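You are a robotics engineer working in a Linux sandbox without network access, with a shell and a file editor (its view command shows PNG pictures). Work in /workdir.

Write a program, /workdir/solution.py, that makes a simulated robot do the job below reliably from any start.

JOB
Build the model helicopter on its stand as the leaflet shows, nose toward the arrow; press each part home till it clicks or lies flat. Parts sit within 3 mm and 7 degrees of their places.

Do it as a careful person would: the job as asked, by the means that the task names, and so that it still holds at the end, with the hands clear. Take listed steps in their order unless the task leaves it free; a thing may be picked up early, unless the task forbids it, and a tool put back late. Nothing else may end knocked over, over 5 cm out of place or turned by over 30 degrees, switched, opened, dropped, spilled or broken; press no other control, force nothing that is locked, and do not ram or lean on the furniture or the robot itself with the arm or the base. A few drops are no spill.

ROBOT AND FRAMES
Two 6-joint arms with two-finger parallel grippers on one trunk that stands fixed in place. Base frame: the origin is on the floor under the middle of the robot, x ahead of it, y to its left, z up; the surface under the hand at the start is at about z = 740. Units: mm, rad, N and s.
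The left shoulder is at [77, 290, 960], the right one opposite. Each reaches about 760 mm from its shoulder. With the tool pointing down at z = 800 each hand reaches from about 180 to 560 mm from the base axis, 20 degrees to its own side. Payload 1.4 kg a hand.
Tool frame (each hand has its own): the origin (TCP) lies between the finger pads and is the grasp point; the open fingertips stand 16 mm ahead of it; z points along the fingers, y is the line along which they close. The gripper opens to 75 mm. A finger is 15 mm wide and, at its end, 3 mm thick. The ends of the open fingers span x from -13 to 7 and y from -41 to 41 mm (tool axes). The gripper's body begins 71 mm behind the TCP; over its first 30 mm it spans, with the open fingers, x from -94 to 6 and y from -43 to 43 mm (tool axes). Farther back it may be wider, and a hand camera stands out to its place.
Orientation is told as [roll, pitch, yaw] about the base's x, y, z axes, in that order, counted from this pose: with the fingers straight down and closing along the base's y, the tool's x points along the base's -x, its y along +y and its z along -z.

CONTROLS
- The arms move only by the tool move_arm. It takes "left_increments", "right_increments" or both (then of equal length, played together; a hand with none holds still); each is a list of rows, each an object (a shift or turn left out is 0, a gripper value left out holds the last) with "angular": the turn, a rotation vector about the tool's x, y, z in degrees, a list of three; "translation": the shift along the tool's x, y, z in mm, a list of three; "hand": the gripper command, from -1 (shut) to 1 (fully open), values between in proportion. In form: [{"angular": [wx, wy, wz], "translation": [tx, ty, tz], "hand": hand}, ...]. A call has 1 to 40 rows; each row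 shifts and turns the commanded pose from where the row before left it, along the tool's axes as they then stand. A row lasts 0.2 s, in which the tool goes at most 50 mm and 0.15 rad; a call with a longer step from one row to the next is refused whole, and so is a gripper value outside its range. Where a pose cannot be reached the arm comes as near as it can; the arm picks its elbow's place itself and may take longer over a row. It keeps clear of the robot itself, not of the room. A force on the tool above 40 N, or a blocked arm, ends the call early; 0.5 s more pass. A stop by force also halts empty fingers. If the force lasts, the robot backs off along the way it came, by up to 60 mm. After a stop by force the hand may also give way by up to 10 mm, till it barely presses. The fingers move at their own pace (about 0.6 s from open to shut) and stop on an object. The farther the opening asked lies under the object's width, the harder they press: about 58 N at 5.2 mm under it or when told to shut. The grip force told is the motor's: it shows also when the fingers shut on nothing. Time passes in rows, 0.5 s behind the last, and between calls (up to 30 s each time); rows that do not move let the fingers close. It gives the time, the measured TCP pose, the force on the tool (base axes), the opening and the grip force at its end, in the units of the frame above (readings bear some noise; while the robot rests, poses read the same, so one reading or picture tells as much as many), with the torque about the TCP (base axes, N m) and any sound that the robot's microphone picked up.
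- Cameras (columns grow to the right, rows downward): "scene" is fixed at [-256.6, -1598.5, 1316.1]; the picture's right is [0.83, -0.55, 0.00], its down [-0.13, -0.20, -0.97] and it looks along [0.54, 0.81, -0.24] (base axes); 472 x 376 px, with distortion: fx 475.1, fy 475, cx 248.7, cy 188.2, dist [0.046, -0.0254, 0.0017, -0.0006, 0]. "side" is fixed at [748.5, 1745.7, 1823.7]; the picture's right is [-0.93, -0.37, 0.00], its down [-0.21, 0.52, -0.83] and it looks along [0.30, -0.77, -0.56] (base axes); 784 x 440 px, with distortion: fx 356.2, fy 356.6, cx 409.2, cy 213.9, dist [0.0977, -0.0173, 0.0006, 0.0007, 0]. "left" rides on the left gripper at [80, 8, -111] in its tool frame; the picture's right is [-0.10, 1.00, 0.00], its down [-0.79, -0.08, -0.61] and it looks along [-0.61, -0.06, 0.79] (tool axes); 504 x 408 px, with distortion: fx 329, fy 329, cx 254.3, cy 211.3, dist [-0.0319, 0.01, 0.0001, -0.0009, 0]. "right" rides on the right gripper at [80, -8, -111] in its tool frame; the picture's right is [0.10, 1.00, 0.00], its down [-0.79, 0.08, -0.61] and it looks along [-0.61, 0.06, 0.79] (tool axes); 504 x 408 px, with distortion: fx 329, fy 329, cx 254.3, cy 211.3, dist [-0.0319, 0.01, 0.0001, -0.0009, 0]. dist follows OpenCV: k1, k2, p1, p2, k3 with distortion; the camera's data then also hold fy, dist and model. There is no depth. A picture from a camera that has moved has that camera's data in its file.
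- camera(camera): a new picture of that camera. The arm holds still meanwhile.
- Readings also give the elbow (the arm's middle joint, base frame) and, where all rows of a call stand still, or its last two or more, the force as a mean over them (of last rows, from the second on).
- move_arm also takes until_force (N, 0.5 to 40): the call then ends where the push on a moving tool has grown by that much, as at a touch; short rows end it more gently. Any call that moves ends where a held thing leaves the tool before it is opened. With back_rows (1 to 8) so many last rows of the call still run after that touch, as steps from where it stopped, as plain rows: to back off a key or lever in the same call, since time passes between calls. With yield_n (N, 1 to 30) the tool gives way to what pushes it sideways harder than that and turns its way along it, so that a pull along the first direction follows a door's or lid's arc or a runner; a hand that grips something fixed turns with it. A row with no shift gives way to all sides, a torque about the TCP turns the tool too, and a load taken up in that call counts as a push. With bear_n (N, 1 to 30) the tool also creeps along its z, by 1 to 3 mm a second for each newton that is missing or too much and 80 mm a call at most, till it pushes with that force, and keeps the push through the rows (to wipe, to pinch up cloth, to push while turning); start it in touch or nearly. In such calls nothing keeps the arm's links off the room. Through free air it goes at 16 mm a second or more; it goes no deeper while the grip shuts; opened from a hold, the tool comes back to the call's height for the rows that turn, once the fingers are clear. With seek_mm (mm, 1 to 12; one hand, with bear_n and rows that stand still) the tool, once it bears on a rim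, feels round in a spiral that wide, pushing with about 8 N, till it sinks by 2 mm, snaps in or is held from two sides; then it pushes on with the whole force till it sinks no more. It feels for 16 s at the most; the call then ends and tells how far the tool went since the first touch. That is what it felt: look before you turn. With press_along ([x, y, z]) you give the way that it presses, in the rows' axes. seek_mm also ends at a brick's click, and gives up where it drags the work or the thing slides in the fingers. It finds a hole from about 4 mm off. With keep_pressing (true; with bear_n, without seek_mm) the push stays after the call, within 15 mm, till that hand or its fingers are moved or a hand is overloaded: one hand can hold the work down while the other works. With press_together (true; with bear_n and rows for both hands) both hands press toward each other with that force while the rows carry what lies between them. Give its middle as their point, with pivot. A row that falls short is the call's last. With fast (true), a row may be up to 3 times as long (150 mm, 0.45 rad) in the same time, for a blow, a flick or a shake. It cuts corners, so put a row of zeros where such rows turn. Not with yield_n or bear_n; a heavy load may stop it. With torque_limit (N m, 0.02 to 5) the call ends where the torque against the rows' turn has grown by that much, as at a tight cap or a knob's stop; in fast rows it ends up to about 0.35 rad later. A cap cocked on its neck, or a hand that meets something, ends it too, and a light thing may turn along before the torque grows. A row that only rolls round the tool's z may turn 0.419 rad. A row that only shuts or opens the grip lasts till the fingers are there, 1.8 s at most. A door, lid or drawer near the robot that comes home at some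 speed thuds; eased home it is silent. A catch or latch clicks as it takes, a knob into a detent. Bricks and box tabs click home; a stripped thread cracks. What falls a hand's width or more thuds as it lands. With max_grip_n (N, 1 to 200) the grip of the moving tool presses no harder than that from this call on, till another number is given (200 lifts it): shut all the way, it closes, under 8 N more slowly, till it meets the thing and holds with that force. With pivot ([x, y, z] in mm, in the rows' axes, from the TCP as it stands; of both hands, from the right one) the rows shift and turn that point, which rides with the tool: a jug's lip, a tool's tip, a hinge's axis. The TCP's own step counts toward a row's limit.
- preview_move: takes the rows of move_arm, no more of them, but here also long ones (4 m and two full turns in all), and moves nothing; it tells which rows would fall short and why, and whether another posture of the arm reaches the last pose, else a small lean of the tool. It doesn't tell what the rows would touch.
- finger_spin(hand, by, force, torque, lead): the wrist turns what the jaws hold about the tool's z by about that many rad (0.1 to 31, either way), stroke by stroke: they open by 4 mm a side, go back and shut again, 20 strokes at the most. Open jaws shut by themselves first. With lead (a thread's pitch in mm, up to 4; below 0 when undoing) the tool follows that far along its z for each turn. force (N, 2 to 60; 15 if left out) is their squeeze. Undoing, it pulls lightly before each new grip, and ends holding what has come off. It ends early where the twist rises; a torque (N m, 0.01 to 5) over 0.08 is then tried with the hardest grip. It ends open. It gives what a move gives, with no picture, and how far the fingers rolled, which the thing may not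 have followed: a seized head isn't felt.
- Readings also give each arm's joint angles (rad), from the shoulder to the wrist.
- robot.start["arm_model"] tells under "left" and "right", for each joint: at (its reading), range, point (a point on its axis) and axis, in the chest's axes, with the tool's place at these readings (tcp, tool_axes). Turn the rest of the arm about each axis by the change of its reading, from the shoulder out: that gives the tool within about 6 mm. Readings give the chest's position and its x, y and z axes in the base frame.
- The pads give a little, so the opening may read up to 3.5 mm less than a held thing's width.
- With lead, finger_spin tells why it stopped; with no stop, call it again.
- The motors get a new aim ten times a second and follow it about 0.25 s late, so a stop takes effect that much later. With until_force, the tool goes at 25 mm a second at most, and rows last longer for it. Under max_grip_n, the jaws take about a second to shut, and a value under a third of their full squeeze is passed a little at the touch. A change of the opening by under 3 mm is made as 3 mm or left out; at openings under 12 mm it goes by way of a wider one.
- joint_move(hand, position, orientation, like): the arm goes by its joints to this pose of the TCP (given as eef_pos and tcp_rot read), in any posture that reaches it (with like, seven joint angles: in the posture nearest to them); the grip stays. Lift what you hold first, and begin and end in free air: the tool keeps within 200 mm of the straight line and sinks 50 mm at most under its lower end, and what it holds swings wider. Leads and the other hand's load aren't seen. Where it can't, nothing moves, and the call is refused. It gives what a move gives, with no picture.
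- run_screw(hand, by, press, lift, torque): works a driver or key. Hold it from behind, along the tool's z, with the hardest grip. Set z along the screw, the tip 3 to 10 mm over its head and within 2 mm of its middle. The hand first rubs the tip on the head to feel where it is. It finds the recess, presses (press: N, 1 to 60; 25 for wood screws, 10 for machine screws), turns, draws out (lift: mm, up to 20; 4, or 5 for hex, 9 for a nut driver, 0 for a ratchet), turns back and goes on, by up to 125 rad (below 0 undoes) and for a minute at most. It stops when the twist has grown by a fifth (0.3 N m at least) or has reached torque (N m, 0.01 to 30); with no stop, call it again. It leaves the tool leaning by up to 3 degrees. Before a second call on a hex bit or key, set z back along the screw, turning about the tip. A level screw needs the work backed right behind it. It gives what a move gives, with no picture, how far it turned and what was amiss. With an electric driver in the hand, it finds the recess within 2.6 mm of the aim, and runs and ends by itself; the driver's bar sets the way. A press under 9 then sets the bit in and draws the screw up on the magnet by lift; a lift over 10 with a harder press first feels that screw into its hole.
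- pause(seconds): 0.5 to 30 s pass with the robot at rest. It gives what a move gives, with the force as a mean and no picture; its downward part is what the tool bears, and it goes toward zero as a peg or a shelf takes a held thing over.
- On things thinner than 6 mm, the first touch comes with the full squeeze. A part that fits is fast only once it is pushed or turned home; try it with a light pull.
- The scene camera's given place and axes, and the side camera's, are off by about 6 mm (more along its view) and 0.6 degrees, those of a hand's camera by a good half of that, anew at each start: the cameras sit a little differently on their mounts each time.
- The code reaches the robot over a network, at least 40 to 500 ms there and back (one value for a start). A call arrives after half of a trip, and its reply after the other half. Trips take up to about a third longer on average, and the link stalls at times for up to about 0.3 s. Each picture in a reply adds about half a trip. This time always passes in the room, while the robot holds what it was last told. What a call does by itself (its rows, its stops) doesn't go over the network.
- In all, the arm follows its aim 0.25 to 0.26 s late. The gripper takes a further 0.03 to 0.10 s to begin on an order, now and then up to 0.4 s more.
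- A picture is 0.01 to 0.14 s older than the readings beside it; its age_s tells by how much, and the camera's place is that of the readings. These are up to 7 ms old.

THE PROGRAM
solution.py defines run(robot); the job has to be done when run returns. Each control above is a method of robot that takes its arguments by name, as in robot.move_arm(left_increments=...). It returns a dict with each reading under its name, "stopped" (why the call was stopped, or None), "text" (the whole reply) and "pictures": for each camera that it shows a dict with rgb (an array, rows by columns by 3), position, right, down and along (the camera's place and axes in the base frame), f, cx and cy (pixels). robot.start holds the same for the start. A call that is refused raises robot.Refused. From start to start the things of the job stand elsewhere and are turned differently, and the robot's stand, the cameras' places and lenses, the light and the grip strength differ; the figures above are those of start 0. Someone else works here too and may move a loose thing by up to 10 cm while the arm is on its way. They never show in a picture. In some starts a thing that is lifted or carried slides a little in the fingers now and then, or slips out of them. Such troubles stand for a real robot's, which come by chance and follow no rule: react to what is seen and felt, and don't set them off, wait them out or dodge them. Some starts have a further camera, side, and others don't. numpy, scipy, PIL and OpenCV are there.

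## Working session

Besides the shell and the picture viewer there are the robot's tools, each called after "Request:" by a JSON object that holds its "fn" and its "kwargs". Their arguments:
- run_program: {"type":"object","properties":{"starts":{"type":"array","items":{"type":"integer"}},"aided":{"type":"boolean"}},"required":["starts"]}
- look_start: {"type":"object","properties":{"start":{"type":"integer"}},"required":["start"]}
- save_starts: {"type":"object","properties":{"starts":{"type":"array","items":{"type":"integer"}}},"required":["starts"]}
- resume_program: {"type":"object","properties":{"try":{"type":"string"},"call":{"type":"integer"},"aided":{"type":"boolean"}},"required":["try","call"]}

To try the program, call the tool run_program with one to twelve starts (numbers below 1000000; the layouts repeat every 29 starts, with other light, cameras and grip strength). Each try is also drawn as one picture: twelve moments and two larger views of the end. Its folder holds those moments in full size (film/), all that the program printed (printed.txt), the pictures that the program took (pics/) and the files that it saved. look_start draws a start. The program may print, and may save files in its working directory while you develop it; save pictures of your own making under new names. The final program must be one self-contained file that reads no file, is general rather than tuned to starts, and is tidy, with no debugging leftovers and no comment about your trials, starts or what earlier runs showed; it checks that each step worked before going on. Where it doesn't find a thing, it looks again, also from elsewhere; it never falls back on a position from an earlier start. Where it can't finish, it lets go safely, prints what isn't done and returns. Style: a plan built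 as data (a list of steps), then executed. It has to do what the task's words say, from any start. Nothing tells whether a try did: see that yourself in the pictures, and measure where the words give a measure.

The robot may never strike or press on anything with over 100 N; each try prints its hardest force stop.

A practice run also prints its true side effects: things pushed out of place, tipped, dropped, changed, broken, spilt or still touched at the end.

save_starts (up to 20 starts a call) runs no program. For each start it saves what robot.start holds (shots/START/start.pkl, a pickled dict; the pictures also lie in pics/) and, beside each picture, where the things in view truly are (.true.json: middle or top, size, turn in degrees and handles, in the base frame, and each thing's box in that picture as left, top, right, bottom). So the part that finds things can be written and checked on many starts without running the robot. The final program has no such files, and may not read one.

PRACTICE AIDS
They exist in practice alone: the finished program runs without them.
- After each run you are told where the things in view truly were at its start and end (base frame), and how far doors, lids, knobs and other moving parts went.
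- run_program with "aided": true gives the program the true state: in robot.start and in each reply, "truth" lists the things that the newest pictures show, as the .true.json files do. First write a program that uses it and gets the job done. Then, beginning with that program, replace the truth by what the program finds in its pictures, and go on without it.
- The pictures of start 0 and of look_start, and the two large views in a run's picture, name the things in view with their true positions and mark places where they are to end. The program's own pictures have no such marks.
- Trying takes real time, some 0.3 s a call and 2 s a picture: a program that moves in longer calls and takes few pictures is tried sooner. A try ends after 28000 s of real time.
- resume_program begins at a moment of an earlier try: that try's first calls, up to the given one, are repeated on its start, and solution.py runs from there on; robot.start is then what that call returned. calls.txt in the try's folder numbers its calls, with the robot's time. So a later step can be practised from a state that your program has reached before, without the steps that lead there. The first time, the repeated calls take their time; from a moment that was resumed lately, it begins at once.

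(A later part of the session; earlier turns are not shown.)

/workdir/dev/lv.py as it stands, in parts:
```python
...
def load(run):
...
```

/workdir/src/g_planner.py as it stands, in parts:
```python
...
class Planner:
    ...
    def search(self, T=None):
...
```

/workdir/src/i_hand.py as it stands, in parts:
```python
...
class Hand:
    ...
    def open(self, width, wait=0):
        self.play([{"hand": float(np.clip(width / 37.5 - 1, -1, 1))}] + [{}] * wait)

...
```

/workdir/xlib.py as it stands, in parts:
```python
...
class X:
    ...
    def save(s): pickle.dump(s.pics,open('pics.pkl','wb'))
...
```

Request:
{"fn": "run_program", "kwargs": {"starts": [145,146,147,148,149,152,153,154,155,159]}}

```text
start 145: the program ran to its end; ended at 1377 s after 763 calls; force stops 0; side effects: none; picture: runs/049_start145/film.png
truly, at the start (base frame, mm): building stand middle [475.0, -10.0, 749.0], turned -90.0 degrees; flight battery middle [559.0, 420.0, 749.0], turned -98.0 degrees; swashplate middle [281.0, -204.0, 746.0], turned 137.0 degrees; lower rotor middle [628.0, 119.0, 747.0], turned -93.0 degrees; rotor spacer middle [568.0, 37.0, 749.0], turned -140.0 degrees; upper rotor middle [649.0, -174.0, 747.0], turned -93.0 degrees; landing gear middle [357.0, 197.0, 757.0], turned 132.0 degrees; helicopter frame middle [526.0, 211.0, 758.0], turned -80.0 degrees; motor middle [346.0, -267.0, 749.0], turned 82.0 degrees; motor middle [475.0, -350.0, 749.0], turned 86.0 degrees; main shaft middle [566.0, -383.0, 756.0], turned 164.0 degrees; receiver middle [551.0, -151.0, 749.0], turned 91.0 degrees; tail boom middle [410.0, -190.0, 757.0], turned 169.0 degrees; canopy middle [473.0, 423.0, 761.0], turned 73.0 degrees; flybar middle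 [346.0, -20.0, 749.0], turned 119.0 degrees; shaft block middle [572.0, -280.0, 755.0], turned -90.0 degrees
truly, at the end (base frame, mm): building stand middle [475.0, -10.0, 749.0], turned -90.0 degrees; flight battery middle [474.0, 64.0, 798.0], turned -90.0 degrees; swashplate middle [475.0, -10.0, 838.0], turned -63.0 degrees; lower rotor middle [475.0, -10.0, 851.0], turned -31.0 degrees; rotor spacer middle [475.0, -10.0, 867.0], turned -31.0 degrees; upper rotor middle [475.0, -10.0, 883.0], turned -114.0 degrees; landing gear middle [475.0, -10.0, 769.0], turned 90.0 degrees; helicopter frame middle [475.0, -5.0, 798.0], turned -89.0 degrees; motor middle [475.0, 19.0, 806.0], turned 74.0 degrees; motor middle [475.0, -39.0, 806.0], turned -76.0 degrees; main shaft middle [475.0, -10.0, 846.0], turned 146.0 degrees; receiver middle [476.0, -70.0, 797.0], turned -89.0 degrees; tail boom middle [477.0, -155.0, 813.0], turned -89.0 degrees; canopy middle [474.0, 82.0, 810.0], turned -89.0 degrees; flybar middle [475.0, -10.0, 900.0], turned 93.0 degrees; dust cover middle [265.0, -750.0, 779.0], turned -90.0 degrees
The helicopter is built.

start 146: the program ran to its end; ended at 1634 s after 867 calls; force stops 0; side effects: none; picture: runs/049_start146/film.png
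truly, at the start (base frame, mm): building stand middle [487.0, 53.0, 749.0], turned 87.0 degrees; flight battery middle [569.0, 496.0, 749.0], turned 40.0 degrees; swashplate middle [575.0, -311.0, 746.0], turned -176.0 degrees; lower rotor middle [627.0, 225.0, 747.0], turned -90.0 degrees; rotor spacer middle [448.0, -268.0, 749.0], turned -50.0 degrees; upper rotor middle [643.0, -89.0, 747.0], turned -89.0 degrees; landing gear middle [443.0, 285.0, 757.0], turned -59.0 degrees; helicopter frame middle [560.0, 332.0, 758.0], turned -94.0 degrees; motor middle [435.0, -106.0, 749.0], turned -14.0 degrees; motor middle [421.0, -220.0, 749.0], turned 170.0 degrees; main shaft middle [496.0, -149.0, 756.0], turned -132.0 degrees; receiver middle [508.0, -239.0, 749.0], turned 19.0 degrees; tail boom middle [343.0, 124.0, 757.0], turned 119.0 degrees; canopy middle [378.0, 434.0, 761.0], turned 25.0 degrees; flybar middle [586.0, 103.0, 749.0], turned -91.0 degrees; dust cover middle [265.0, -650.0, 779.0], turned -90.0 degrees
truly, at the end (base frame, mm): building stand middle [487.0, 53.0, 749.0], turned 87.0 degrees; flight battery middle [483.0, -19.0, 797.0], turned -93.0 degrees; swashplate middle [487.0, 54.0, 838.0], turned -132.0 degrees; lower rotor middle [487.0, 53.0, 851.0], turned -33.0 degrees; rotor spacer middle [487.0, 53.0, 867.0], turned 169.0 degrees; upper rotor middle [487.0, 54.0, 883.0], turned -118.0 degrees; landing gear middle [487.0, 53.0, 769.0], turned -93.0 degrees; helicopter frame middle [486.0, 48.0, 798.0], turned 87.0 degrees; motor middle [488.0, 82.0, 806.0], turned 71.0 degrees; motor middle [485.0, 24.0, 806.0], turned -78.0 degrees; main shaft middle [487.0, 53.0, 846.0], turned -63.0 degrees; receiver middle [490.0, 113.0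, 797.0], turned -93.0 degrees; tail boom middle [493.0, 199.0, 813.0], turned 88.0 degrees; canopy middle [482.0, -38.0, 810.0], turned 87.0 degrees; flybar middle [487.0, 53.0, 900.0], turned 87.0 degrees; dust cover middle [265.0, -650.0, 779.0], turned -90.0 degrees
The helicopter is built.

start 147: the program ran to its end; ended at 1633 s after 836 calls; force stops 0; side effects: none; picture: runs/049_start147/film.png
truly, at the start (base frame, mm): building stand middle [385.0, 79.0, 749.0], turned 47.0 degrees; flight battery middle [394.0, 509.0, 749.0], turned -70.0 degrees; swashplate middle [280.0, -193.0, 746.0], turned 14.0 degrees; lower rotor middle [627.0, 175.0, 747.0], turned -90.0 degrees; rotor spacer middle [511.0, 20.0, 749.0], turned -97.0 degrees; upper rotor middle [644.0, -117.0, 747.0], turned -92.0 degrees; landing gear middle [314.0, 279.0, 757.0], turned -175.0 degrees; helicopter frame middle [549.0, 238.0, 758.0], turned -100.0 degrees; motor middle [458.0, -68.0, 749.0], turned -64.0 degrees; motor middle [588.0, -37.0, 749.0], turned 139.0 degrees; main shaft middle [533.0, -238.0, 756.0], turned -3.0 degrees; receiver middle [314.0, -302.0, 749.0], turned 97.0 degrees; tail boom middle [569.0, -326.0, 757.0], turned -26.0 degrees; canopy middle [569.0, 514.0, 761.0], turned 110.0 degrees; flybar middle [391.0, -136.0, 749.0], turned -5.0 degrees; shaft block middle [572.0, -230.0, 755.0], turned -90.0 degrees
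truly, at the end (base frame, mm): building stand middle [385.0, 79.0, 749.0], turned 47.0 degrees; flight battery middle [335.0, 26.0, 797.0], turned -133.0 degrees; lower rotor middle [385.0, 79.0, 851.0], turned -73.0 degrees; upper rotor middle [385.0, 79.0, 883.0], turned -159.0 degrees; landing gear middle [385.0, 79.0, 769.0], turned -133.0 degrees; helicopter frame middle [381.0, 75.0, 798.0], turned 47.0 degrees; motor middle [404.0, 100.0, 806.0], turned -55.0 degrees; motor middle [365.0, 58.0, 806.0], turned -135.0 degrees; main shaft middle [385.0, 79.0, 846.0], turned 63.0 degrees; receiver middle [426.0, 123.0, 797.0], turned -133.0 degrees; tail boom middle [484.0, 185.0, 813.0], turned 47.0 degrees; canopy middle [322.0, 12.0, 810.0], turned 47.0 degrees; flybar middle [385.0, 79.0, 900.0], turned 46.0 degrees; dust cover middle [265.0, -700.0, 779.0], turned -90.0 degrees; new comb middle [426.0, -705.0, 756.0], turned -90.0 degrees; comb rest middle [425.0, -705.0, 746.0], turned -90.0 degrees
The helicopter is built.

start 148: the program ran to its end; ended at 1949 s after 907 calls; force stops 0; side effects: none; picture: runs/049_start148/film.png
truly, at the start (base frame, mm): building stand middle [371.0, -3.0, 749.0], turned 91.0 degrees; flight battery middle [585.0, 275.0, 749.0], turned 24.0 degrees; swashplate middle [491.0, -219.0, 746.0], turned -7.0 degrees; lower rotor middle [621.0, 51.0, 747.0], turned -86.0 degrees; rotor spacer middle [542.0, -212.0, 749.0], turned -46.0 degrees; upper rotor middle [662.0, -251.0, 747.0], turned 89.0 degrees; landing gear middle [367.0, 193.0, 757.0], turned 128.0 degrees; helicopter frame middle [510.0, 127.0, 758.0], turned -90.0 degrees; motor middle [560.0, -35.0, 749.0], turned 159.0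 degrees; motor middle [395.0, -204.0, 749.0], turned 58.0 degrees; main shaft middle [611.0, -355.0, 756.0], turned -2.0 degrees; receiver middle [415.0, -290.0, 749.0], turned 5.0 degrees; tail boom middle [373.0, -388.0, 757.0], turned -110.0 degrees; canopy middle [461.0, 336.0, 761.0], turned -76.0 degrees; flybar middle [508.0, -138.0, 749.0], turned -174.0 degrees; shaft block middle [572.0, -330.0, 755.0], turned -90.0 degrees
truly, at the end (base frame, mm): building stand middle [371.0, -3.0, 749.0], turned 91.0 degrees; flight battery middle [373.0, -77.0, 798.0], turned -89.0 degrees; lower rotor middle [371.0, -3.0, 851.0], turned -31.0 degrees; upper rotor middle [372.0, -3.0, 883.0], turned 65.0 degrees; landing gear middle [371.0, -3.0, 769.0], turned 91.0 degrees; helicopter frame middle [372.0, -8.0, 798.0], turned 91.0 degrees; motor middle [372.0, -32.0, 806.0], turned -60.0 degrees; motor middle [371.0, 26.0, 806.0], turned 73.0 degrees; main shaft middle [371.0, -3.0, 846.0], turned 76.0 degrees; tail boom middle [369.0, 142.0, 813.0], turned 91.0 degrees; canopy middle [373.0, -95.0, 810.0], turned 91.0 degrees; flybar middle [371.0, -3.0, 900.0], turned -89.0 degrees; shaft block middle [572.0, -329.0, 755.0], turned -90.0 degrees
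The helicopter is built.

start 149: the program ran to its end; ended at 1500 s after 778 calls; force stops 0; side effects: none; picture: runs/049_start149/film.png
truly, at the start (base frame, mm): building stand middle [475.0, -10.0, 749.0], turned -90.0 degrees; flight battery middle [486.0, 390.0, 749.0], turned -58.0 degrees; swashplate middle [239.0, -91.0, 746.0], turned 29.0 degrees; lower rotor middle [633.0, 117.0, 747.0], turned -89.0 degrees; rotor spacer middle [363.0, -116.0, 749.0], turned 85.0 degrees; upper rotor middle [651.0, -167.0, 747.0], turned -90.0 degrees; landing gear middle [345.0, 199.0, 757.0], turned 22.0 degrees; helicopter frame middle [552.0, 228.0, 758.0], turned -80.0 degrees; motor middle [533.0, -170.0, 749.0], turned 156.0 degrees; motor middle [389.0, -21.0, 749.0], turned -73.0 degrees; main shaft middle [556.0, -200.0, 756.0], turned 107.0 degrees; receiver middle [332.0, -21.0, 749.0], turned -104.0 degrees; tail boom middle [446.0, -216.0, 757.0], turned -117.0 degrees; canopy middle [313.0, 79.0, 761.0], turned 45.0 degrees; flybar middle [563.0, -39.0, 749.0], turned -83.0 degrees; dust cover middle [265.0, -750.0, 779.0], turned -90.0 degrees
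truly, at the end (base frame, mm): building stand middle [475.0, -10.0, 749.0], turned -90.0 degrees; flight battery middle [473.0, 64.0, 797.0], turned -89.0 degrees; swashplate middle [475.0, -10.0, 838.0], turned 94.0 degrees; lower rotor middle [475.0, -10.0, 851.0], turned -29.0 degrees; rotor spacer middle [475.0, -10.0, 867.0], turned 123.0 degrees; upper rotor middle [475.0, -10.0, 883.0], turned -114.0 degrees; landing gear middle [475.0, -10.0, 769.0], turned -89.0 degrees; helicopter frame middle [475.0, -5.0, 798.0], turned -89.0 degrees; motor middle [476.0, -39.0, 806.0], turned -119.0 degrees; motor middle [474.0, 19.0, 806.0], turned 152.0 degrees; main shaft middle [475.0, -10.0, 846.0], turned -14.0 degrees; receiver middle [476.0, -70.0, 797.0], turned -88.0 degrees; tail boom middle [478.0, -155.0, 813.0], turned -88.0 degrees; canopy middle [473.0, 82.0, 810.0], turned -89.0 degrees; flybar middle [475.0, -10.0, 900.0], turned -89.0 degrees; dust cover middle [265.0, -750.0, 779.0], turned -90.0 degrees
The helicopter is built.

start 152: the program ran to its end; ended at 2917 s after 1823 calls; force stops 0; side effects: none; picture: runs/049_start152/film.png
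truly, at the start (base frame, mm): building stand middle [475.0, 40.0, 749.0], turned -90.0 degrees; flight battery middle [572.0, 435.0, 749.0], turned 61.0 degrees; swashplate middle [584.0, -139.0, 746.0], turned 14.0 degrees; lower rotor middle [621.0, 115.0, 747.0], turned -88.0 degrees; rotor spacer middle [645.0, -260.0, 749.0], turned 28.0 degrees; upper rotor middle [473.0, -372.0, 747.0], turned 85.0 degrees; landing gear middle [361.0, 261.0, 757.0], turned 111.0 degrees; helicopter frame middle [547.0, 256.0, 758.0], turned -83.0 degrees; motor middle [450.0, -135.0, 749.0], turned 74.0 degrees; motor middle [343.0, -314.0, 749.0], turned 169.0 degrees; main shaft middle [280.0, -181.0, 756.0], turned -152.0 degrees; receiver middle [628.0, -61.0, 749.0], turned 19.0 degrees; tail boom middle [324.0, 77.0, 757.0], turned 147.0 degrees; canopy middle [355.0, 409.0, 761.0], turned -140.0 degrees; flybar middle [565.0, -6.0, 749.0], turned -86.0 degrees; shaft block middle [572.0, -230.0, 755.0], turned -90.0 degrees
truly, at the end (base frame, mm): building stand middle [474.0, 41.0, 749.0], turned -90.0 degrees; flight battery middle [474.0, 115.0, 798.0], turned -90.0 degrees; swashplate middle [389.0, 244.0, 746.0], turned 20.0 degrees; lower rotor middle [621.0, 115.0, 747.0], turned -88.0 degrees; rotor spacer middle [645.0, -260.0, 749.0], turned 28.0 degrees; upper rotor middle [473.0, -372.0, 747.0], turned 85.0 degrees; landing gear middle [474.0, 41.0, 769.0], turned 90.0 degrees; helicopter frame middle [474.0, 46.0, 798.0], turned -90.0 degrees; motor middle [474.0, 13.0, 806.0], turned -90.0 degrees; motor middle [474.0, 70.0, 806.0], turned 90.0 degrees; main shaft middle [474.0, 41.0, 846.0], turned -26.0 degrees; receiver middle [475.0, -19.0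, 797.0], turned 90.0 degrees; tail boom middle [475.0, -104.0, 813.0], turned -90.0 degrees; canopy middle [473.0, 133.0, 810.0], turned -89.0 degrees; flybar middle [474.0, 422.0, 749.0], turned 59.0 degrees; dust cover middle [265.0, -700.0, 779.0], turned -90.0 degrees
Stopped: the swashplate would not go into its place
Not done: fit the swashplate; fit the lower rotor; fit the spacer; fit the upper rotor; fit the flybar; press home a part that has not clicked

start 153: the program ran to its end; ended at 1838 s after 888 calls; force stops 0; side effects: none; picture: runs/049_start153/film.png
truly, at the start (base frame, mm): building stand middle [475.0, -10.0, 749.0], turned -90.0 degrees; flight battery middle [486.0, 186.0, 749.0], turned -27.0 degrees; swashplate middle [523.0, -157.0, 746.0], turned 105.0 degrees; lower rotor middle [627.0, 125.0, 747.0], turned -90.0 degrees; rotor spacer middle [662.0, -155.0, 749.0], turned -107.0 degrees; upper rotor middle [315.0, -2.0, 747.0], turned 108.0 degrees; landing gear middle [334.0, 227.0, 757.0], turned 89.0 degrees; helicopter frame middle [565.0, 185.0, 758.0], turned -90.0 degrees; motor middle [651.0, -86.0, 749.0], turned 68.0 degrees; motor middle [546.0, -377.0, 749.0], turned 127.0 degrees; main shaft middle [644.0, -367.0, 756.0], turned -41.0 degrees; receiver middle [498.0, -418.0, 749.0], turned 153.0 degrees; tail boom middle [385.0, -182.0, 757.0], turned -173.0 degrees; canopy middle [480.0, 310.0, 761.0], turned -121.0 degrees; flybar middle [575.0, -71.0, 749.0], turned -93.0 degrees; shaft block middle [572.0, -280.0, 755.0], turned -90.0 degrees
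truly, at the end (base frame, mm): building stand middle [475.0, -10.0, 749.0], turned -90.0 degrees; flight battery middle [472.0, 64.0, 798.0], turned -88.0 degrees; swashplate middle [475.0, -10.0, 838.0], turned -148.0 degrees; lower rotor middle [475.0, -10.0, 851.0], turned -28.0 degrees; upper rotor middle [475.0, -10.0, 883.0], turned 65.0 degrees; landing gear middle [475.0, -10.0, 769.0], turned 91.0 degrees; helicopter frame middle [475.0, -5.0, 798.0], turned -88.0 degrees; motor middle [476.0, -39.0, 806.0], turned -138.0 degrees; motor middle [474.0, 19.0, 806.0], turned 150.0 degrees; main shaft middle [475.0, -10.0, 846.0], turned -176.0 degrees; receiver middle [477.0, -70.0, 797.0], turned 92.0 degrees; tail boom middle [480.0, -155.0, 813.0], turned -88.0 degrees; canopy middle [472.0, 81.0, 810.0], turned -88.0 degrees; flybar middle [475.0, -10.0, 900.0], turned 92.0 degrees; dust cover middle [265.0, -750.0, 779.0], turned -90.0 degrees
The helicopter is built.

start 154: the program ran to its end; ended at 1703 s after 874 calls; force stops 0; side effects: none; picture: runs/049_start154/film.png
truly, at the start (base frame, mm): building stand middle [507.0, -105.0, 749.0], turned -100.0 degrees; flight battery middle [287.0, 62.0, 749.0], turned 160.0 degrees; swashplate middle [390.0, -290.0, 746.0], turned -87.0 degrees; lower rotor middle [626.0, 58.0, 747.0], turned -87.0 degrees; rotor spacer middle [574.0, -517.0, 749.0], turned -26.0 degrees; upper rotor middle [653.0, -320.0, 747.0], turned -81.0 degrees; landing gear middle [578.0, 362.0, 757.0], turned 5.0 degrees; helicopter frame middle [446.0, 62.0, 758.0], turned -3.0 degrees; motor middle [483.0, -268.0, 749.0], turned 22.0 degrees; motor middle [354.0, -480.0, 749.0], turned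 148.0 degrees; main shaft middle [269.0, -288.0, 756.0], turned -155.0 degrees; receiver middle [401.0, -400.0, 749.0], turned -20.0 degrees; tail boom middle [470.0, -394.0, 765.0], turned -89.0 degrees; canopy middle [450.0, 312.0, 761.0], turned -68.0 degrees; flybar middle [371.0, -56.0, 749.0], turned 123.0 degrees; shaft block middle [572.0, -380.0, 755.0], turned -90.0 degrees
truly, at the end (base frame, mm): building stand middle [507.0, -105.0, 749.0], turned -100.0 degrees; flight battery middle [519.0, -33.0, 797.0], turned -101.0 degrees; swashplate middle [507.0, -105.0, 838.0], turned -20.0 degrees; lower rotor middle [507.0, -105.0, 851.0], turned -41.0 degrees; rotor spacer middle [507.0, -105.0, 867.0], turned 15.0 degrees; upper rotor middle [507.0, -105.0, 883.0], turned 55.0 degrees; landing gear middle [507.0, -105.0, 769.0], turned -100.0 degrees; helicopter frame middle [508.0, -100.0, 798.0], turned -100.0 degrees; motor middle [502.0, -134.0, 806.0], turned -9.0 degrees; motor middle [512.0, -76.0, 806.0], turned 140.0 degrees; main shaft middle [507.0, -105.0, 846.0], turned -101.0 degrees; receiver middle [496.0, -164.0, 797.0], turned 80.0 degrees; tail boom middle [482.0, -248.0, 813.0], turned -100.0 degrees; canopy middle [522.0, -15.0, 810.0], turned -98.0 degrees; flybar middle [507.0, -105.0, 900.0], turned -101.0 degrees
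The helicopter is built.

start 155: the program ran to its end; ended at 1362 s after 786 calls; force stops 0; side effects: none; picture: runs/049_start155/film.png
truly, at the start (base frame, mm): building stand middle [475.0, -60.0, 749.0], turned -90.0 degrees; flight battery middle [485.0, 301.0, 749.0], turned -86.0 degrees; swashplate middle [335.0, -8.0, 746.0], turned -117.0 degrees; lower rotor middle [627.0, 75.0, 747.0], turned -90.0 degrees; rotor spacer middle [379.0, 2.0, 749.0], turned 177.0 degrees; upper rotor middle [665.0, -253.0, 747.0], turned -76.0 degrees; landing gear middle [319.0, 346.0, 757.0], turned -106.0 degrees; helicopter frame middle [565.0, 135.0, 758.0], turned -90.0 degrees; motor middle [425.0, -196.0, 749.0], turned 111.0 degrees; motor middle [564.0, -118.0, 749.0], turned 85.0 degrees; main shaft middle [342.0, -253.0, 756.0], turned 120.0 degrees; receiver middle [558.0, -43.0, 749.0], turned 110.0 degrees; tail boom middle [475.0, -359.0, 765.0], turned -96.0 degrees; canopy middle [492.0, 404.0, 761.0], turned 115.0 degrees; flybar middle [467.0, 102.0, 749.0], turned 141.0 degrees; shaft block middle [572.0, -330.0, 755.0], turned -90.0 degrees
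truly, at the end (base frame, mm): building stand middle [475.0, -60.0, 749.0], turned -90.0 degrees; flight battery middle [474.0, 14.0, 797.0], turned 90.0 degrees; swashplate middle [475.0, -60.0, 838.0], turned -83.0 degrees; lower rotor middle [475.0, -60.0, 851.0], turned 150.0 degrees; upper rotor middle [475.0, -60.0, 883.0], turned 65.0 degrees; landing gear middle [475.0, -60.0, 769.0], turned 91.0 degrees; helicopter frame middle [475.0, -55.0, 798.0], turned -90.0 degrees; motor middle [475.0, -31.0, 806.0], turned 74.0 degrees; motor middle [475.0, -89.0, 806.0], turned -61.0 degrees; main shaft middle [475.0, -60.0, 846.0], turned -151.0 degrees; receiver middle [475.0, -120.0, 797.0], turned 90.0 degrees; tail boom middle [475.0, -205.0, 813.0], turned -90.0 degrees; canopy middle [475.0, 32.0, 810.0], turned -91.0 degrees; flybar middle [475.0, -60.0, 900.0], turned 90.0 degrees; dust cover middle [265.0, -800.0, 779.0], turned -90.0 degrees
The helicopter is built.

start 159: the program ran to its end; ended at 1381 s after 742 calls; force stops 0; side effects: none; picture: runs/049_start159/film.png
truly, at the start (base frame, mm): building stand middle [394.0, 27.0, 749.0], turned -4.0 degrees; flight battery middle [512.0, 164.0, 749.0], turned -40.0 degrees; swashplate middle [501.0, -446.0, 746.0], turned 34.0 degrees; lower rotor middle [627.0, -75.0, 747.0], turned -90.0 degrees; rotor spacer middle [419.0, -520.0, 749.0], turned -86.0 degrees; upper rotor middle [668.0, -395.0, 747.0], turned -108.0 degrees; landing gear middle [408.0, 182.0, 757.0], turned -101.0 degrees; helicopter frame middle [550.0, 14.0, 758.0], turned -85.0 degrees; motor middle [432.0, -574.0, 749.0], turned 110.0 degrees; motor middle [567.0, -371.0, 749.0],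 turned 99.0 degrees; main shaft middle [491.0, -338.0, 756.0], turned 100.0 degrees; receiver middle [441.0, -159.0, 749.0], turned -19.0 degrees; tail boom middle [330.0, -421.0, 757.0], turned 147.0 degrees; canopy middle [378.0, -171.0, 761.0], turned -104.0 degrees; flybar middle [549.0, -189.0, 749.0], turned -97.0 degrees; shaft block middle [572.0, -480.0, 755.0], turned -90.0 degrees
truly, at the end (base frame, mm): building stand middle [394.0, 27.0, 749.0], turned -4.0 degrees; flight battery middle [321.0, 31.0, 797.0], turned -3.0 degrees; swashplate middle [395.0, 27.0, 838.0], turned 92.0 degrees; lower rotor middle [395.0, 27.0, 851.0], turned -123.0 degrees; rotor spacer middle [394.0, 28.0, 867.0], turned -166.0 degrees; upper rotor middle [394.0, 28.0, 883.0], turned -30.0 degrees; landing gear middle [394.0, 27.0, 769.0], turned 176.0 degrees; helicopter frame middle [389.0, 28.0, 798.0], turned -3.0 degrees; motor middle [365.0, 29.0, 806.0], turned -53.0 degrees; motor middle [423.0, 26.0, 806.0], turned -64.0 degrees; main shaft middle [394.0, 27.0, 846.0], turned -15.0 degrees; receiver middle [454.0, 24.0, 797.0], turned -4.0 degrees; tail boom middle [539.0, 19.0, 813.0], turned -3.0 degrees; canopy middle [303.0, 33.0, 810.0], turned -4.0 degrees; flybar middle [394.0, 27.0, 900.0], turned 176.0 degrees; shaft block middle [572.0, -480.0, 755.0], turned -90.0 degrees
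The helicopter is built.
```

```bash
cd /workdir && md5sum solution.py && ls runs/049_start152 runs/049_start152/film && ls runs/049_start152/pics | wc -l && ls runs/049_start152/pics | tail -4 && ls runs/049_start148/pics | tail -4
```

```text
a89e81c436105c09f297ef546b7f71c3  solution.py
runs/049_start152:
calls.txt
film
film.png
pics
printed.txt
solution.py

runs/049_start152/film:
00_0s.png
01_56s.png
02_179s.png
03_276s.png
04_433s.png
05_670s.png
06_1017s.png
07_1255s.png
08_1543s.png
09_1899s.png
10_2587s.png
11_2917s.png
414
995_left.json
995_left.png
997_left.json
997_left.png
967_right.json
967_right.png
968_right.json
968_right.png
```

View /workdir/runs/049_start152/film.png

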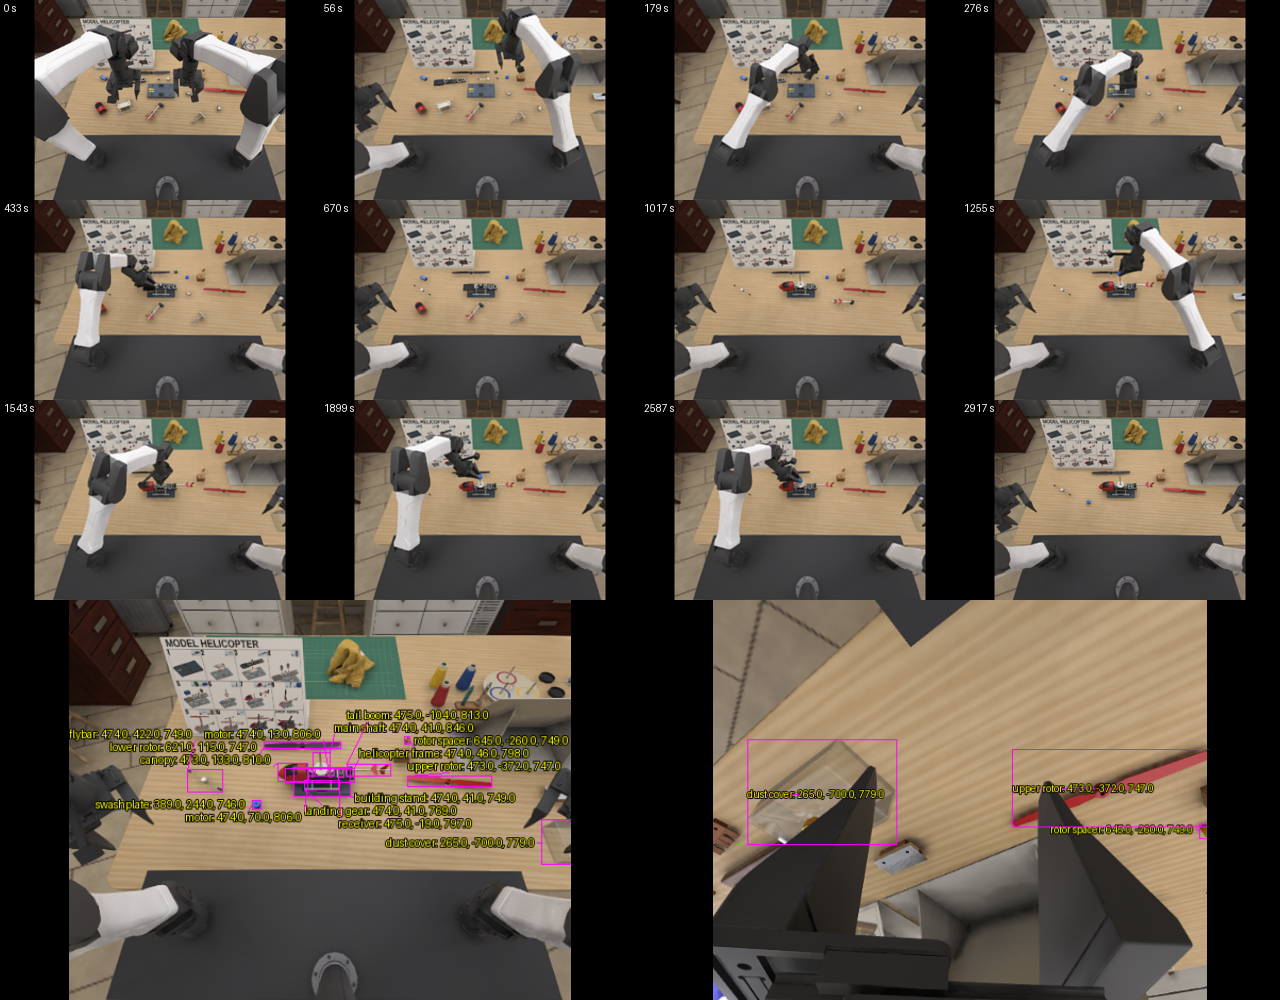

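```bash
cd /workdir && python - <<'E'
import glob,re
from PIL import Image, ImageDraw
fs=sorted(glob.glob('runs/049_start152/pics/*.png'),key=lambda f:int(re.search(r'/(\d+)_',f[20:])[1]))
N=[(int(re.search(r'pics/(\d+)_',f)[1]),f) for f in fs]
cams=[l.split() for l in open('runs/049_start152/calls.txt') if 'camera' in l]
T=[float(c[1]) for c in cams]; N=[x for x in N if x[0]>0]
print(len(T),len(N)); print(' '.join('%d:%d%s'%(i,t,N[i][1].split('_')[-1][0]) for i,t in enumerate(T) if t>1200))
import pickle; pickle.dump((T,N),open('v/tn.pkl','wb'))
E
```

```text
203 203
113:1252r 114:1255r 115:1309r 116:1312r 117:1325r 118:1344l 119:1346l 120:1357l 121:1368l 122:1371l 123:1428l 124:1431l 125:1433l 126:1436l 127:1438l 128:1441l 129:1504l 130:1507l 131:1581l 132:1586l 133:1588l 134:1599l 135:1600l 136:1609l 137:1612l 138:1666l 139:1668l 140:1729l 141:1732l 142:1790l 143:1792l 144:1805l 145:1809l 146:1811l 147:1823l 148:1829l 149:1830l 150:1885l 151:1888l 152:1944l 153:1946l 154:2000l 155:2002l 156:2016l 157:2019l 158:2021l 159:2031l 160:2039l 161:2041l 162:2096l 163:2098l 164:2156l 165:2159l 166:2222l 167:2224l 168:2238l 169:2248l 170:2250l 171:2259l 172:2272l 173:2274l 174:2332l 175:2335l 176:2397l 177:2400l 178:2458l 179:2460l 180:2473l 181:2479l 182:2481l 183:2493l 184:2501l 185:2503l 186:2558l 187:2560l 188:2610l 189:2612l 190:2667l 191:2670l 192:2681l 193:2687l 194:2689l 195:2700l 196:2708l 197:2710l 198:2768l 199:2771l 200:2832l 201:2833l 202:2911l
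```

```bash
cd /workdir && md5sum solution.py old/final_049.py && ls runs | tail -15 && ls runs/049_start152 | head -20 && cat runs/049_start152/printed.txt | head -40
```

```text
a89e81c436105c09f297ef546b7f71c3  solution.py
a89e81c436105c09f297ef546b7f71c3  old/final_049.py
047_start138
047_start139
047_start140
047_start144
048_start138
049_start145
049_start146
049_start147
049_start148
049_start149
049_start152
049_start153
049_start154
049_start155
049_start159
calls.txt
film
film.png
pics
printed.txt
solution.py
Stopped: the swashplate would not go into its place
Not done: fit the swashplate; fit the lower rotor; fit the spacer; fit the upper rotor; fit the flybar; press home a part that has not clicked
```

```bash
cd /workdir && python - <<'E'
import pickle
T,N=pickle.load(open('v/tn.pkl','rb'))
print(len(T),len(N))
for i in range(112,152):
    print(i,T[i],N[i])
E
```

```text
203 203
112 1197.0 (734, 'runs/049_start152/pics/734_right.png')
113 1252.0 (768, 'runs/049_start152/pics/768_right.png')
114 1255.0 (772, 'runs/049_start152/pics/772_right.png')
115 1309.9 (801, 'runs/049_start152/pics/801_right.png')
116 1312.0 (803, 'runs/049_start152/pics/803_right.png')
117 1325.5 (816, 'runs/049_start152/pics/816_right.png')
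118 1344.8 (821, 'runs/049_start152/pics/821_left.png')
119 1346.8 (823, 'runs/049_start152/pics/823_left.png')
120 1357.9 (832, 'runs/049_start152/pics/832_left.png')
121 1368.4 (836, 'runs/049_start152/pics/836_left.png')
122 1371.5 (839, 'runs/049_start152/pics/839_left.png')
123 1428.0 (875, 'runs/049_start152/pics/875_left.png')
124 1431.1 (878, 'runs/049_start152/pics/878_left.png')
125 1433.0 (880, 'runs/049_start152/pics/880_left.png')
126 1436.1 (883, 'runs/049_start152/pics/883_left.png')
127 1438.7 (885, 'runs/049_start152/pics/885_left.png')
128 1441.7 (888, 'runs/049_start152/pics/888_left.png')
129 1504.6 (931, 'runs/049_start152/pics/931_left.png')
130 1507.7 (934, 'runs/049_start152/pics/934_left.png')
131 1581.8 (982, 'runs/049_start152/pics/982_left.png')
132 1586.2 (984, 'runs/049_start152/pics/984_left.png')
133 1588.2 (986, 'runs/049_start152/pics/986_left.png')
134 1599.5 (995, 'runs/049_start152/pics/995_left.png')
135 1600.7 (997, 'runs/049_start152/pics/997_left.png')
136 1609.2 (1000, 'runs/049_start152/pics/1000_left.png')
137 1612.3 (1003, 'runs/049_start152/pics/1003_left.png')
138 1666.9 (1038, 'runs/049_start152/pics/1038_left.png')
139 1668.8 (1040, 'runs/049_start152/pics/1040_left.png')
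140 1729.2 (1080, 'runs/049_start152/pics/1080_left.png')
141 1732.3 (1083, 'runs/049_start152/pics/1083_left.png')
142 1790.5 (1119, 'runs/049_start152/pics/1119_left.png')
143 1792.8 (1121, 'runs/049_start152/pics/1121_left.png')
144 1805.6 (1133, 'runs/049_start152/pics/1133_left.png')
145 1809.9 (1135, 'runs/049_start152/pics/1135_left.png')
146 1811.9 (1137, 'runs/049_start152/pics/1137_left.png')
147 1823.0 (1146, 'runs/049_start152/pics/1146_left.png')
148 1829.0 (1149, 'runs/049_start152/pics/1149_left.png')
149 1830.9 (1151, 'runs/049_start152/pics/1151_left.png')
150 1885.6 (1189, 'runs/049_start152/pics/1189_left.png')
151 1888.7 (1192, 'runs/049_start152/pics/1192_left.png')
```

```bash
cd /workdir && python - <<'E'
import pickle
from PIL import Image, ImageDraw
T,N=pickle.load(open('v/tn.pkl','rb'))
idx=[118,119,120,121,122,123,124,125,126]
W,H=504,408
im=Image.new('RGB',(W*3,H*3))
for k,i in enumerate(idx):
    a=Image.open(N[i][1]).convert('RGB')
    d=ImageDraw.Draw(a); d.text((5,5),f"{N[i][0]} t={T[i]}",fill=(255,0,0))
    im.paste(a,((k%3)*W,(k//3)*H))
im.save('v/f152a.png')
E
grep -n "" runs/049_start152/calls.txt | sed -n 818,892p | cut -c1-200
```

```text
818:818 1429.9 s move_arm
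819:819 1431.0 s move_arm
820:820 1431.1 s camera
821:821 1433.0 s move_arm
822:822 1433.0 s camera
823:823 1434.9 s move_arm
824:824 1436.1 s move_arm
825:825 1436.1 s camera
826:826 1438.6 s move_arm
827:827 1438.7 s camera
828:828 1440.5 s move_arm
829:829 1441.7 s move_arm
830:830 1441.7 s camera
831:831 1443.3 s move_arm
832:832 1444.7 s move_arm
833:833 1445.8 s move_arm
834:834 1447.2 s move_arm
835:835 1448.4 s move_arm
836:836 1449.6 s move_arm
837:837 1451.0 s move_arm
838:838 1452.3 s move_arm
839:839 1453.7 s move_arm
840:840 1454.9 s move_arm
841:841 1456.1 s move_arm
842:842 1457.3 s move_arm
843:843 1458.5 s move_arm
844:844 1459.6 s move_arm
845:845 1460.8 s move_arm
846:846 1462.0 s move_arm
847:847 1463.2 s move_arm
848:848 1464.4 s move_arm
849:849 1465.5 s move_arm
850:850 1466.7 s move_arm
851:851 1467.9 s move_arm
852:852 1469.1 s move_arm
853:853 1470.3 s move_arm
854:854 1471.4 s move_arm
855:855 1472.6 s move_arm
856:856 1473.8 s move_arm
857:857 1475.0 s move_arm
858:858 1476.2 s move_arm
859:859 1477.4 s move_arm
860:860 1478.5 s move_arm
861:861 1481.1 s move_arm
862:862 1482.7 s move_arm
863:863 1485.7 s move_arm
864:864 1487.7 s move_arm
865:865 1489.8 s move_arm
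866:866 1492.0 s move_arm
867:867 1496.2 s move_arm
868:868 1497.6 s move_arm
869:869 1498.8 s move_arm
870:870 1502.5 s move_arm
871:871 1504.5 s move_arm
872:872 1504.6 s camera
873:873 1506.5 s move_arm
874:874 1507.6 s move_arm
875:875 1507.7 s camera
876:876 1509.2 s move_arm
877:877 1510.6 s move_arm
878:878 1511.8 s move_arm
879:879 1513.0 s move_arm
880:880 1514.2 s move_arm
881:881 1515.5 s move_arm
882:882 1516.9 s move_arm
883:883 1518.3 s move_arm
884:884 1519.7 s move_arm
885:885 1521.0 s move_arm
886:886 1522.2 s move_arm
887:887 1523.6 s move_arm
888:888 1525.0 s move_arm
889:889 1526.4 s move_arm
890:890 1527.5 s move_arm
891:891 1528.7 s move_arm
892:892 1529.9 s move_arm
```

View /workdir/v/f152a.png

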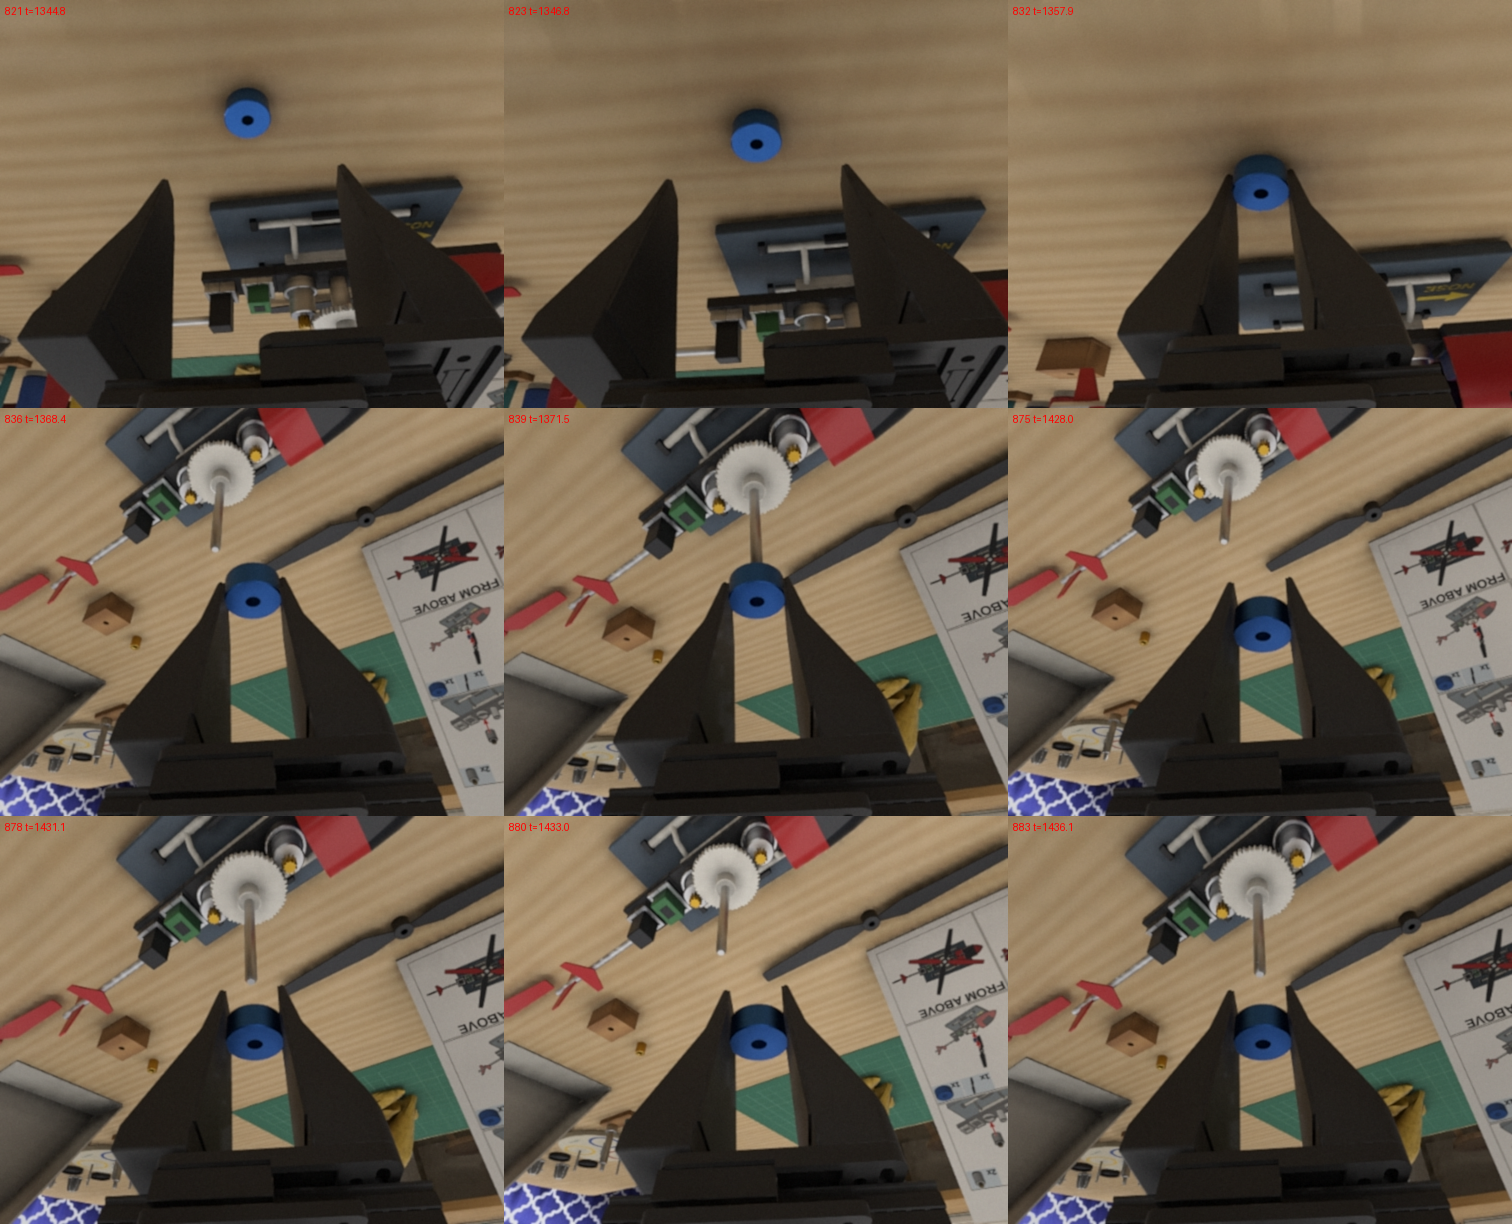

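```bash
cd /workdir && python - <<'E'
import pickle
from PIL import Image, ImageDraw
T,N=pickle.load(open('v/tn.pkl','rb'))
idx=[128,129,130,132,135,136,137,138,139,140,141,149]
W,H=504,408
im=Image.new('RGB',(W*4,H*3))
for k,i in enumerate(idx):
    a=Image.open(N[i][1]).convert('RGB')
    d=ImageDraw.Draw(a); d.text((5,5),f"{N[i][0]} t={T[i]}",fill=(255,0,0))
    im.paste(a,((k%4)*W,(k//4)*H))
im.save('v/f152b.png')
E
cat src/j_fitting.py
```

```text
from i_hand import *
# ---------------------------------------------------------------- fitting a part by feel

FLEX = 0.25  # mm that the readings sink for each newton without the part moving
NUDGE = 6.0
NEARLY_HOME = 4.7


class Fitting:
    """One try at putting the held part into its seat."""

    def __init__(self, hand, step, seat):
        self.hand, self.step, self.seat, self.tool = hand, step, seat, seat @ hand.held.grip
        self.clicks, self.pressed = hand.world.clicks, False

    def offset(self):
        return (self.hand.T @ inv(self.hand.held.grip) - self.seat)[:3, 3]

    def height(self):
        return self.offset()[2] + FLEX * max(0, self.hand.force[2])

    def astray(self):
        """Whether the part is so far off its line that it must have slipped off the rim."""
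        return norm(self.offset()[:2]) > 7.5

    def state(self, tag, *a):  # DEV
        x = untwist(inv(self.seat) @ self.hand.T @ inv(self.hand.held.grip))  # DEV
        log(tag, x[:3] / DEG, self.offset(), "h", self.height(), "F", self.hand.force, *a)  # DEV

    def land(self):
        """Lowers the part till it touches, or till it is past the rim and then as far as it slides."""
        hand, entry = self.hand, self.step.entry
        for height in (8, 5):
            if hand.force[2] < TOUCH:
                hand.line(lifted(self.tool, entry + height), 3)
        hand.lower(self.tool, max(entry - 5, 0))
        self.state("land")  # DEV
        if self.height() < entry - 4.5:
            self.slide()

    def slide(self):
        """Slides the part down as far as it goes under a light push."""
        hand = self.hand
        tool = shift(*self.offset()[:2] / 2, 0) @ self.tool
        for _ in range(8):
            hand.lower(tool, -3, steer=False)
            before = self.height()
            self.state("low")  # DEV
            if before < 2 or self.astray():
                break
            hand.lean(hand.T, -NUDGE * UP)
            if self.height() > before - 1.5:
                break
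        self.state("slide")  # DEV

    def feel(self, reach):
        """Rubs the part lightly to and fro over the rim, in a star; tells whether it has dropped in."""
        hand, rim = self.hand, self.height()
        push, drag, bias = TOUCH, 0.8, np.zeros(3)
        start = np.arctan2(-self.offset()[1], -self.offset()[0])
        for leg in range(14):
            spot = reach * rz(start + leg * 160 * DEG)[:, 0]
            way = unit((spot - self.offset()) * (1, 1, 0))
            hand.lean(shift(*spot) @ lifted(self.tool, rim), drag * way + bias - push * UP)
            self.state("leg", spot[:2], "drag", drag, "push", push)  # DEV
            if self.height() < rim - 2.2:
                return True
            if self.astray():
                break
            miss = (spot - self.offset()) * (1, 1, 0)
            drag = np.clip(drag + 0.12 * miss @ way, 0, 2.5)
            bias += 0.06 * miss
            push += 0.5 * (TOUCH - hand.force[2])
        return False

    def home(self):
        if self.step.clicks:
            return self.hand.world.clicks > self.clicks
        return -4.5 < self.height() < 2.8 and self.hand.force[2] > 3.5 and not self.astray()

    def press(self):
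        """Presses ever harder till the part is home and all due clicks are heard; again if it then pops out."""
        hand, world = self.hand, self.hand.world
        self.pressed, due = True, sum(step.clicks for step in world.done() + (self.step,))
        for _ in range(3):
            hand.lean(hand.T, -NUDGE * UP)
            for force in (8, 13, 18, 23, 28, 32, 35):
                hand.bear(force)
                self.state("press %d" % force)  # DEV
                home, clicks = self.home(), world.clicks
                if home and clicks >= due or self.height() < -4.5 or hand.stopped:
                    break
            hand.relax()
            self.state("relaxed")  # DEV
            if world.clicks >= clicks:
                break
        return home

    def complete(self, reach):
        """Works the part past each rim that stops it and presses it home; tells whether it is there."""
        self.land()
        rim, entry = self.height(), self.step.entry
        if rim < min(NEARLY_HOME, 0.62 * entry):
            return self.press()
        for _ in range(3):
            if not self.feel(reach) or self.astray():
                break
            self.slide()
            if self.height() - max(0, rim - entry) < NEARLY_HOME:
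                return self.press()
        return self.height() < min(entry - 2, NEARLY_HOME + 1.5) and self.press()

    def withdraw(self):
        self.hand.relax()
        self.hand.line(lifted(self.tool, self.step.entry + 13), 6)
```

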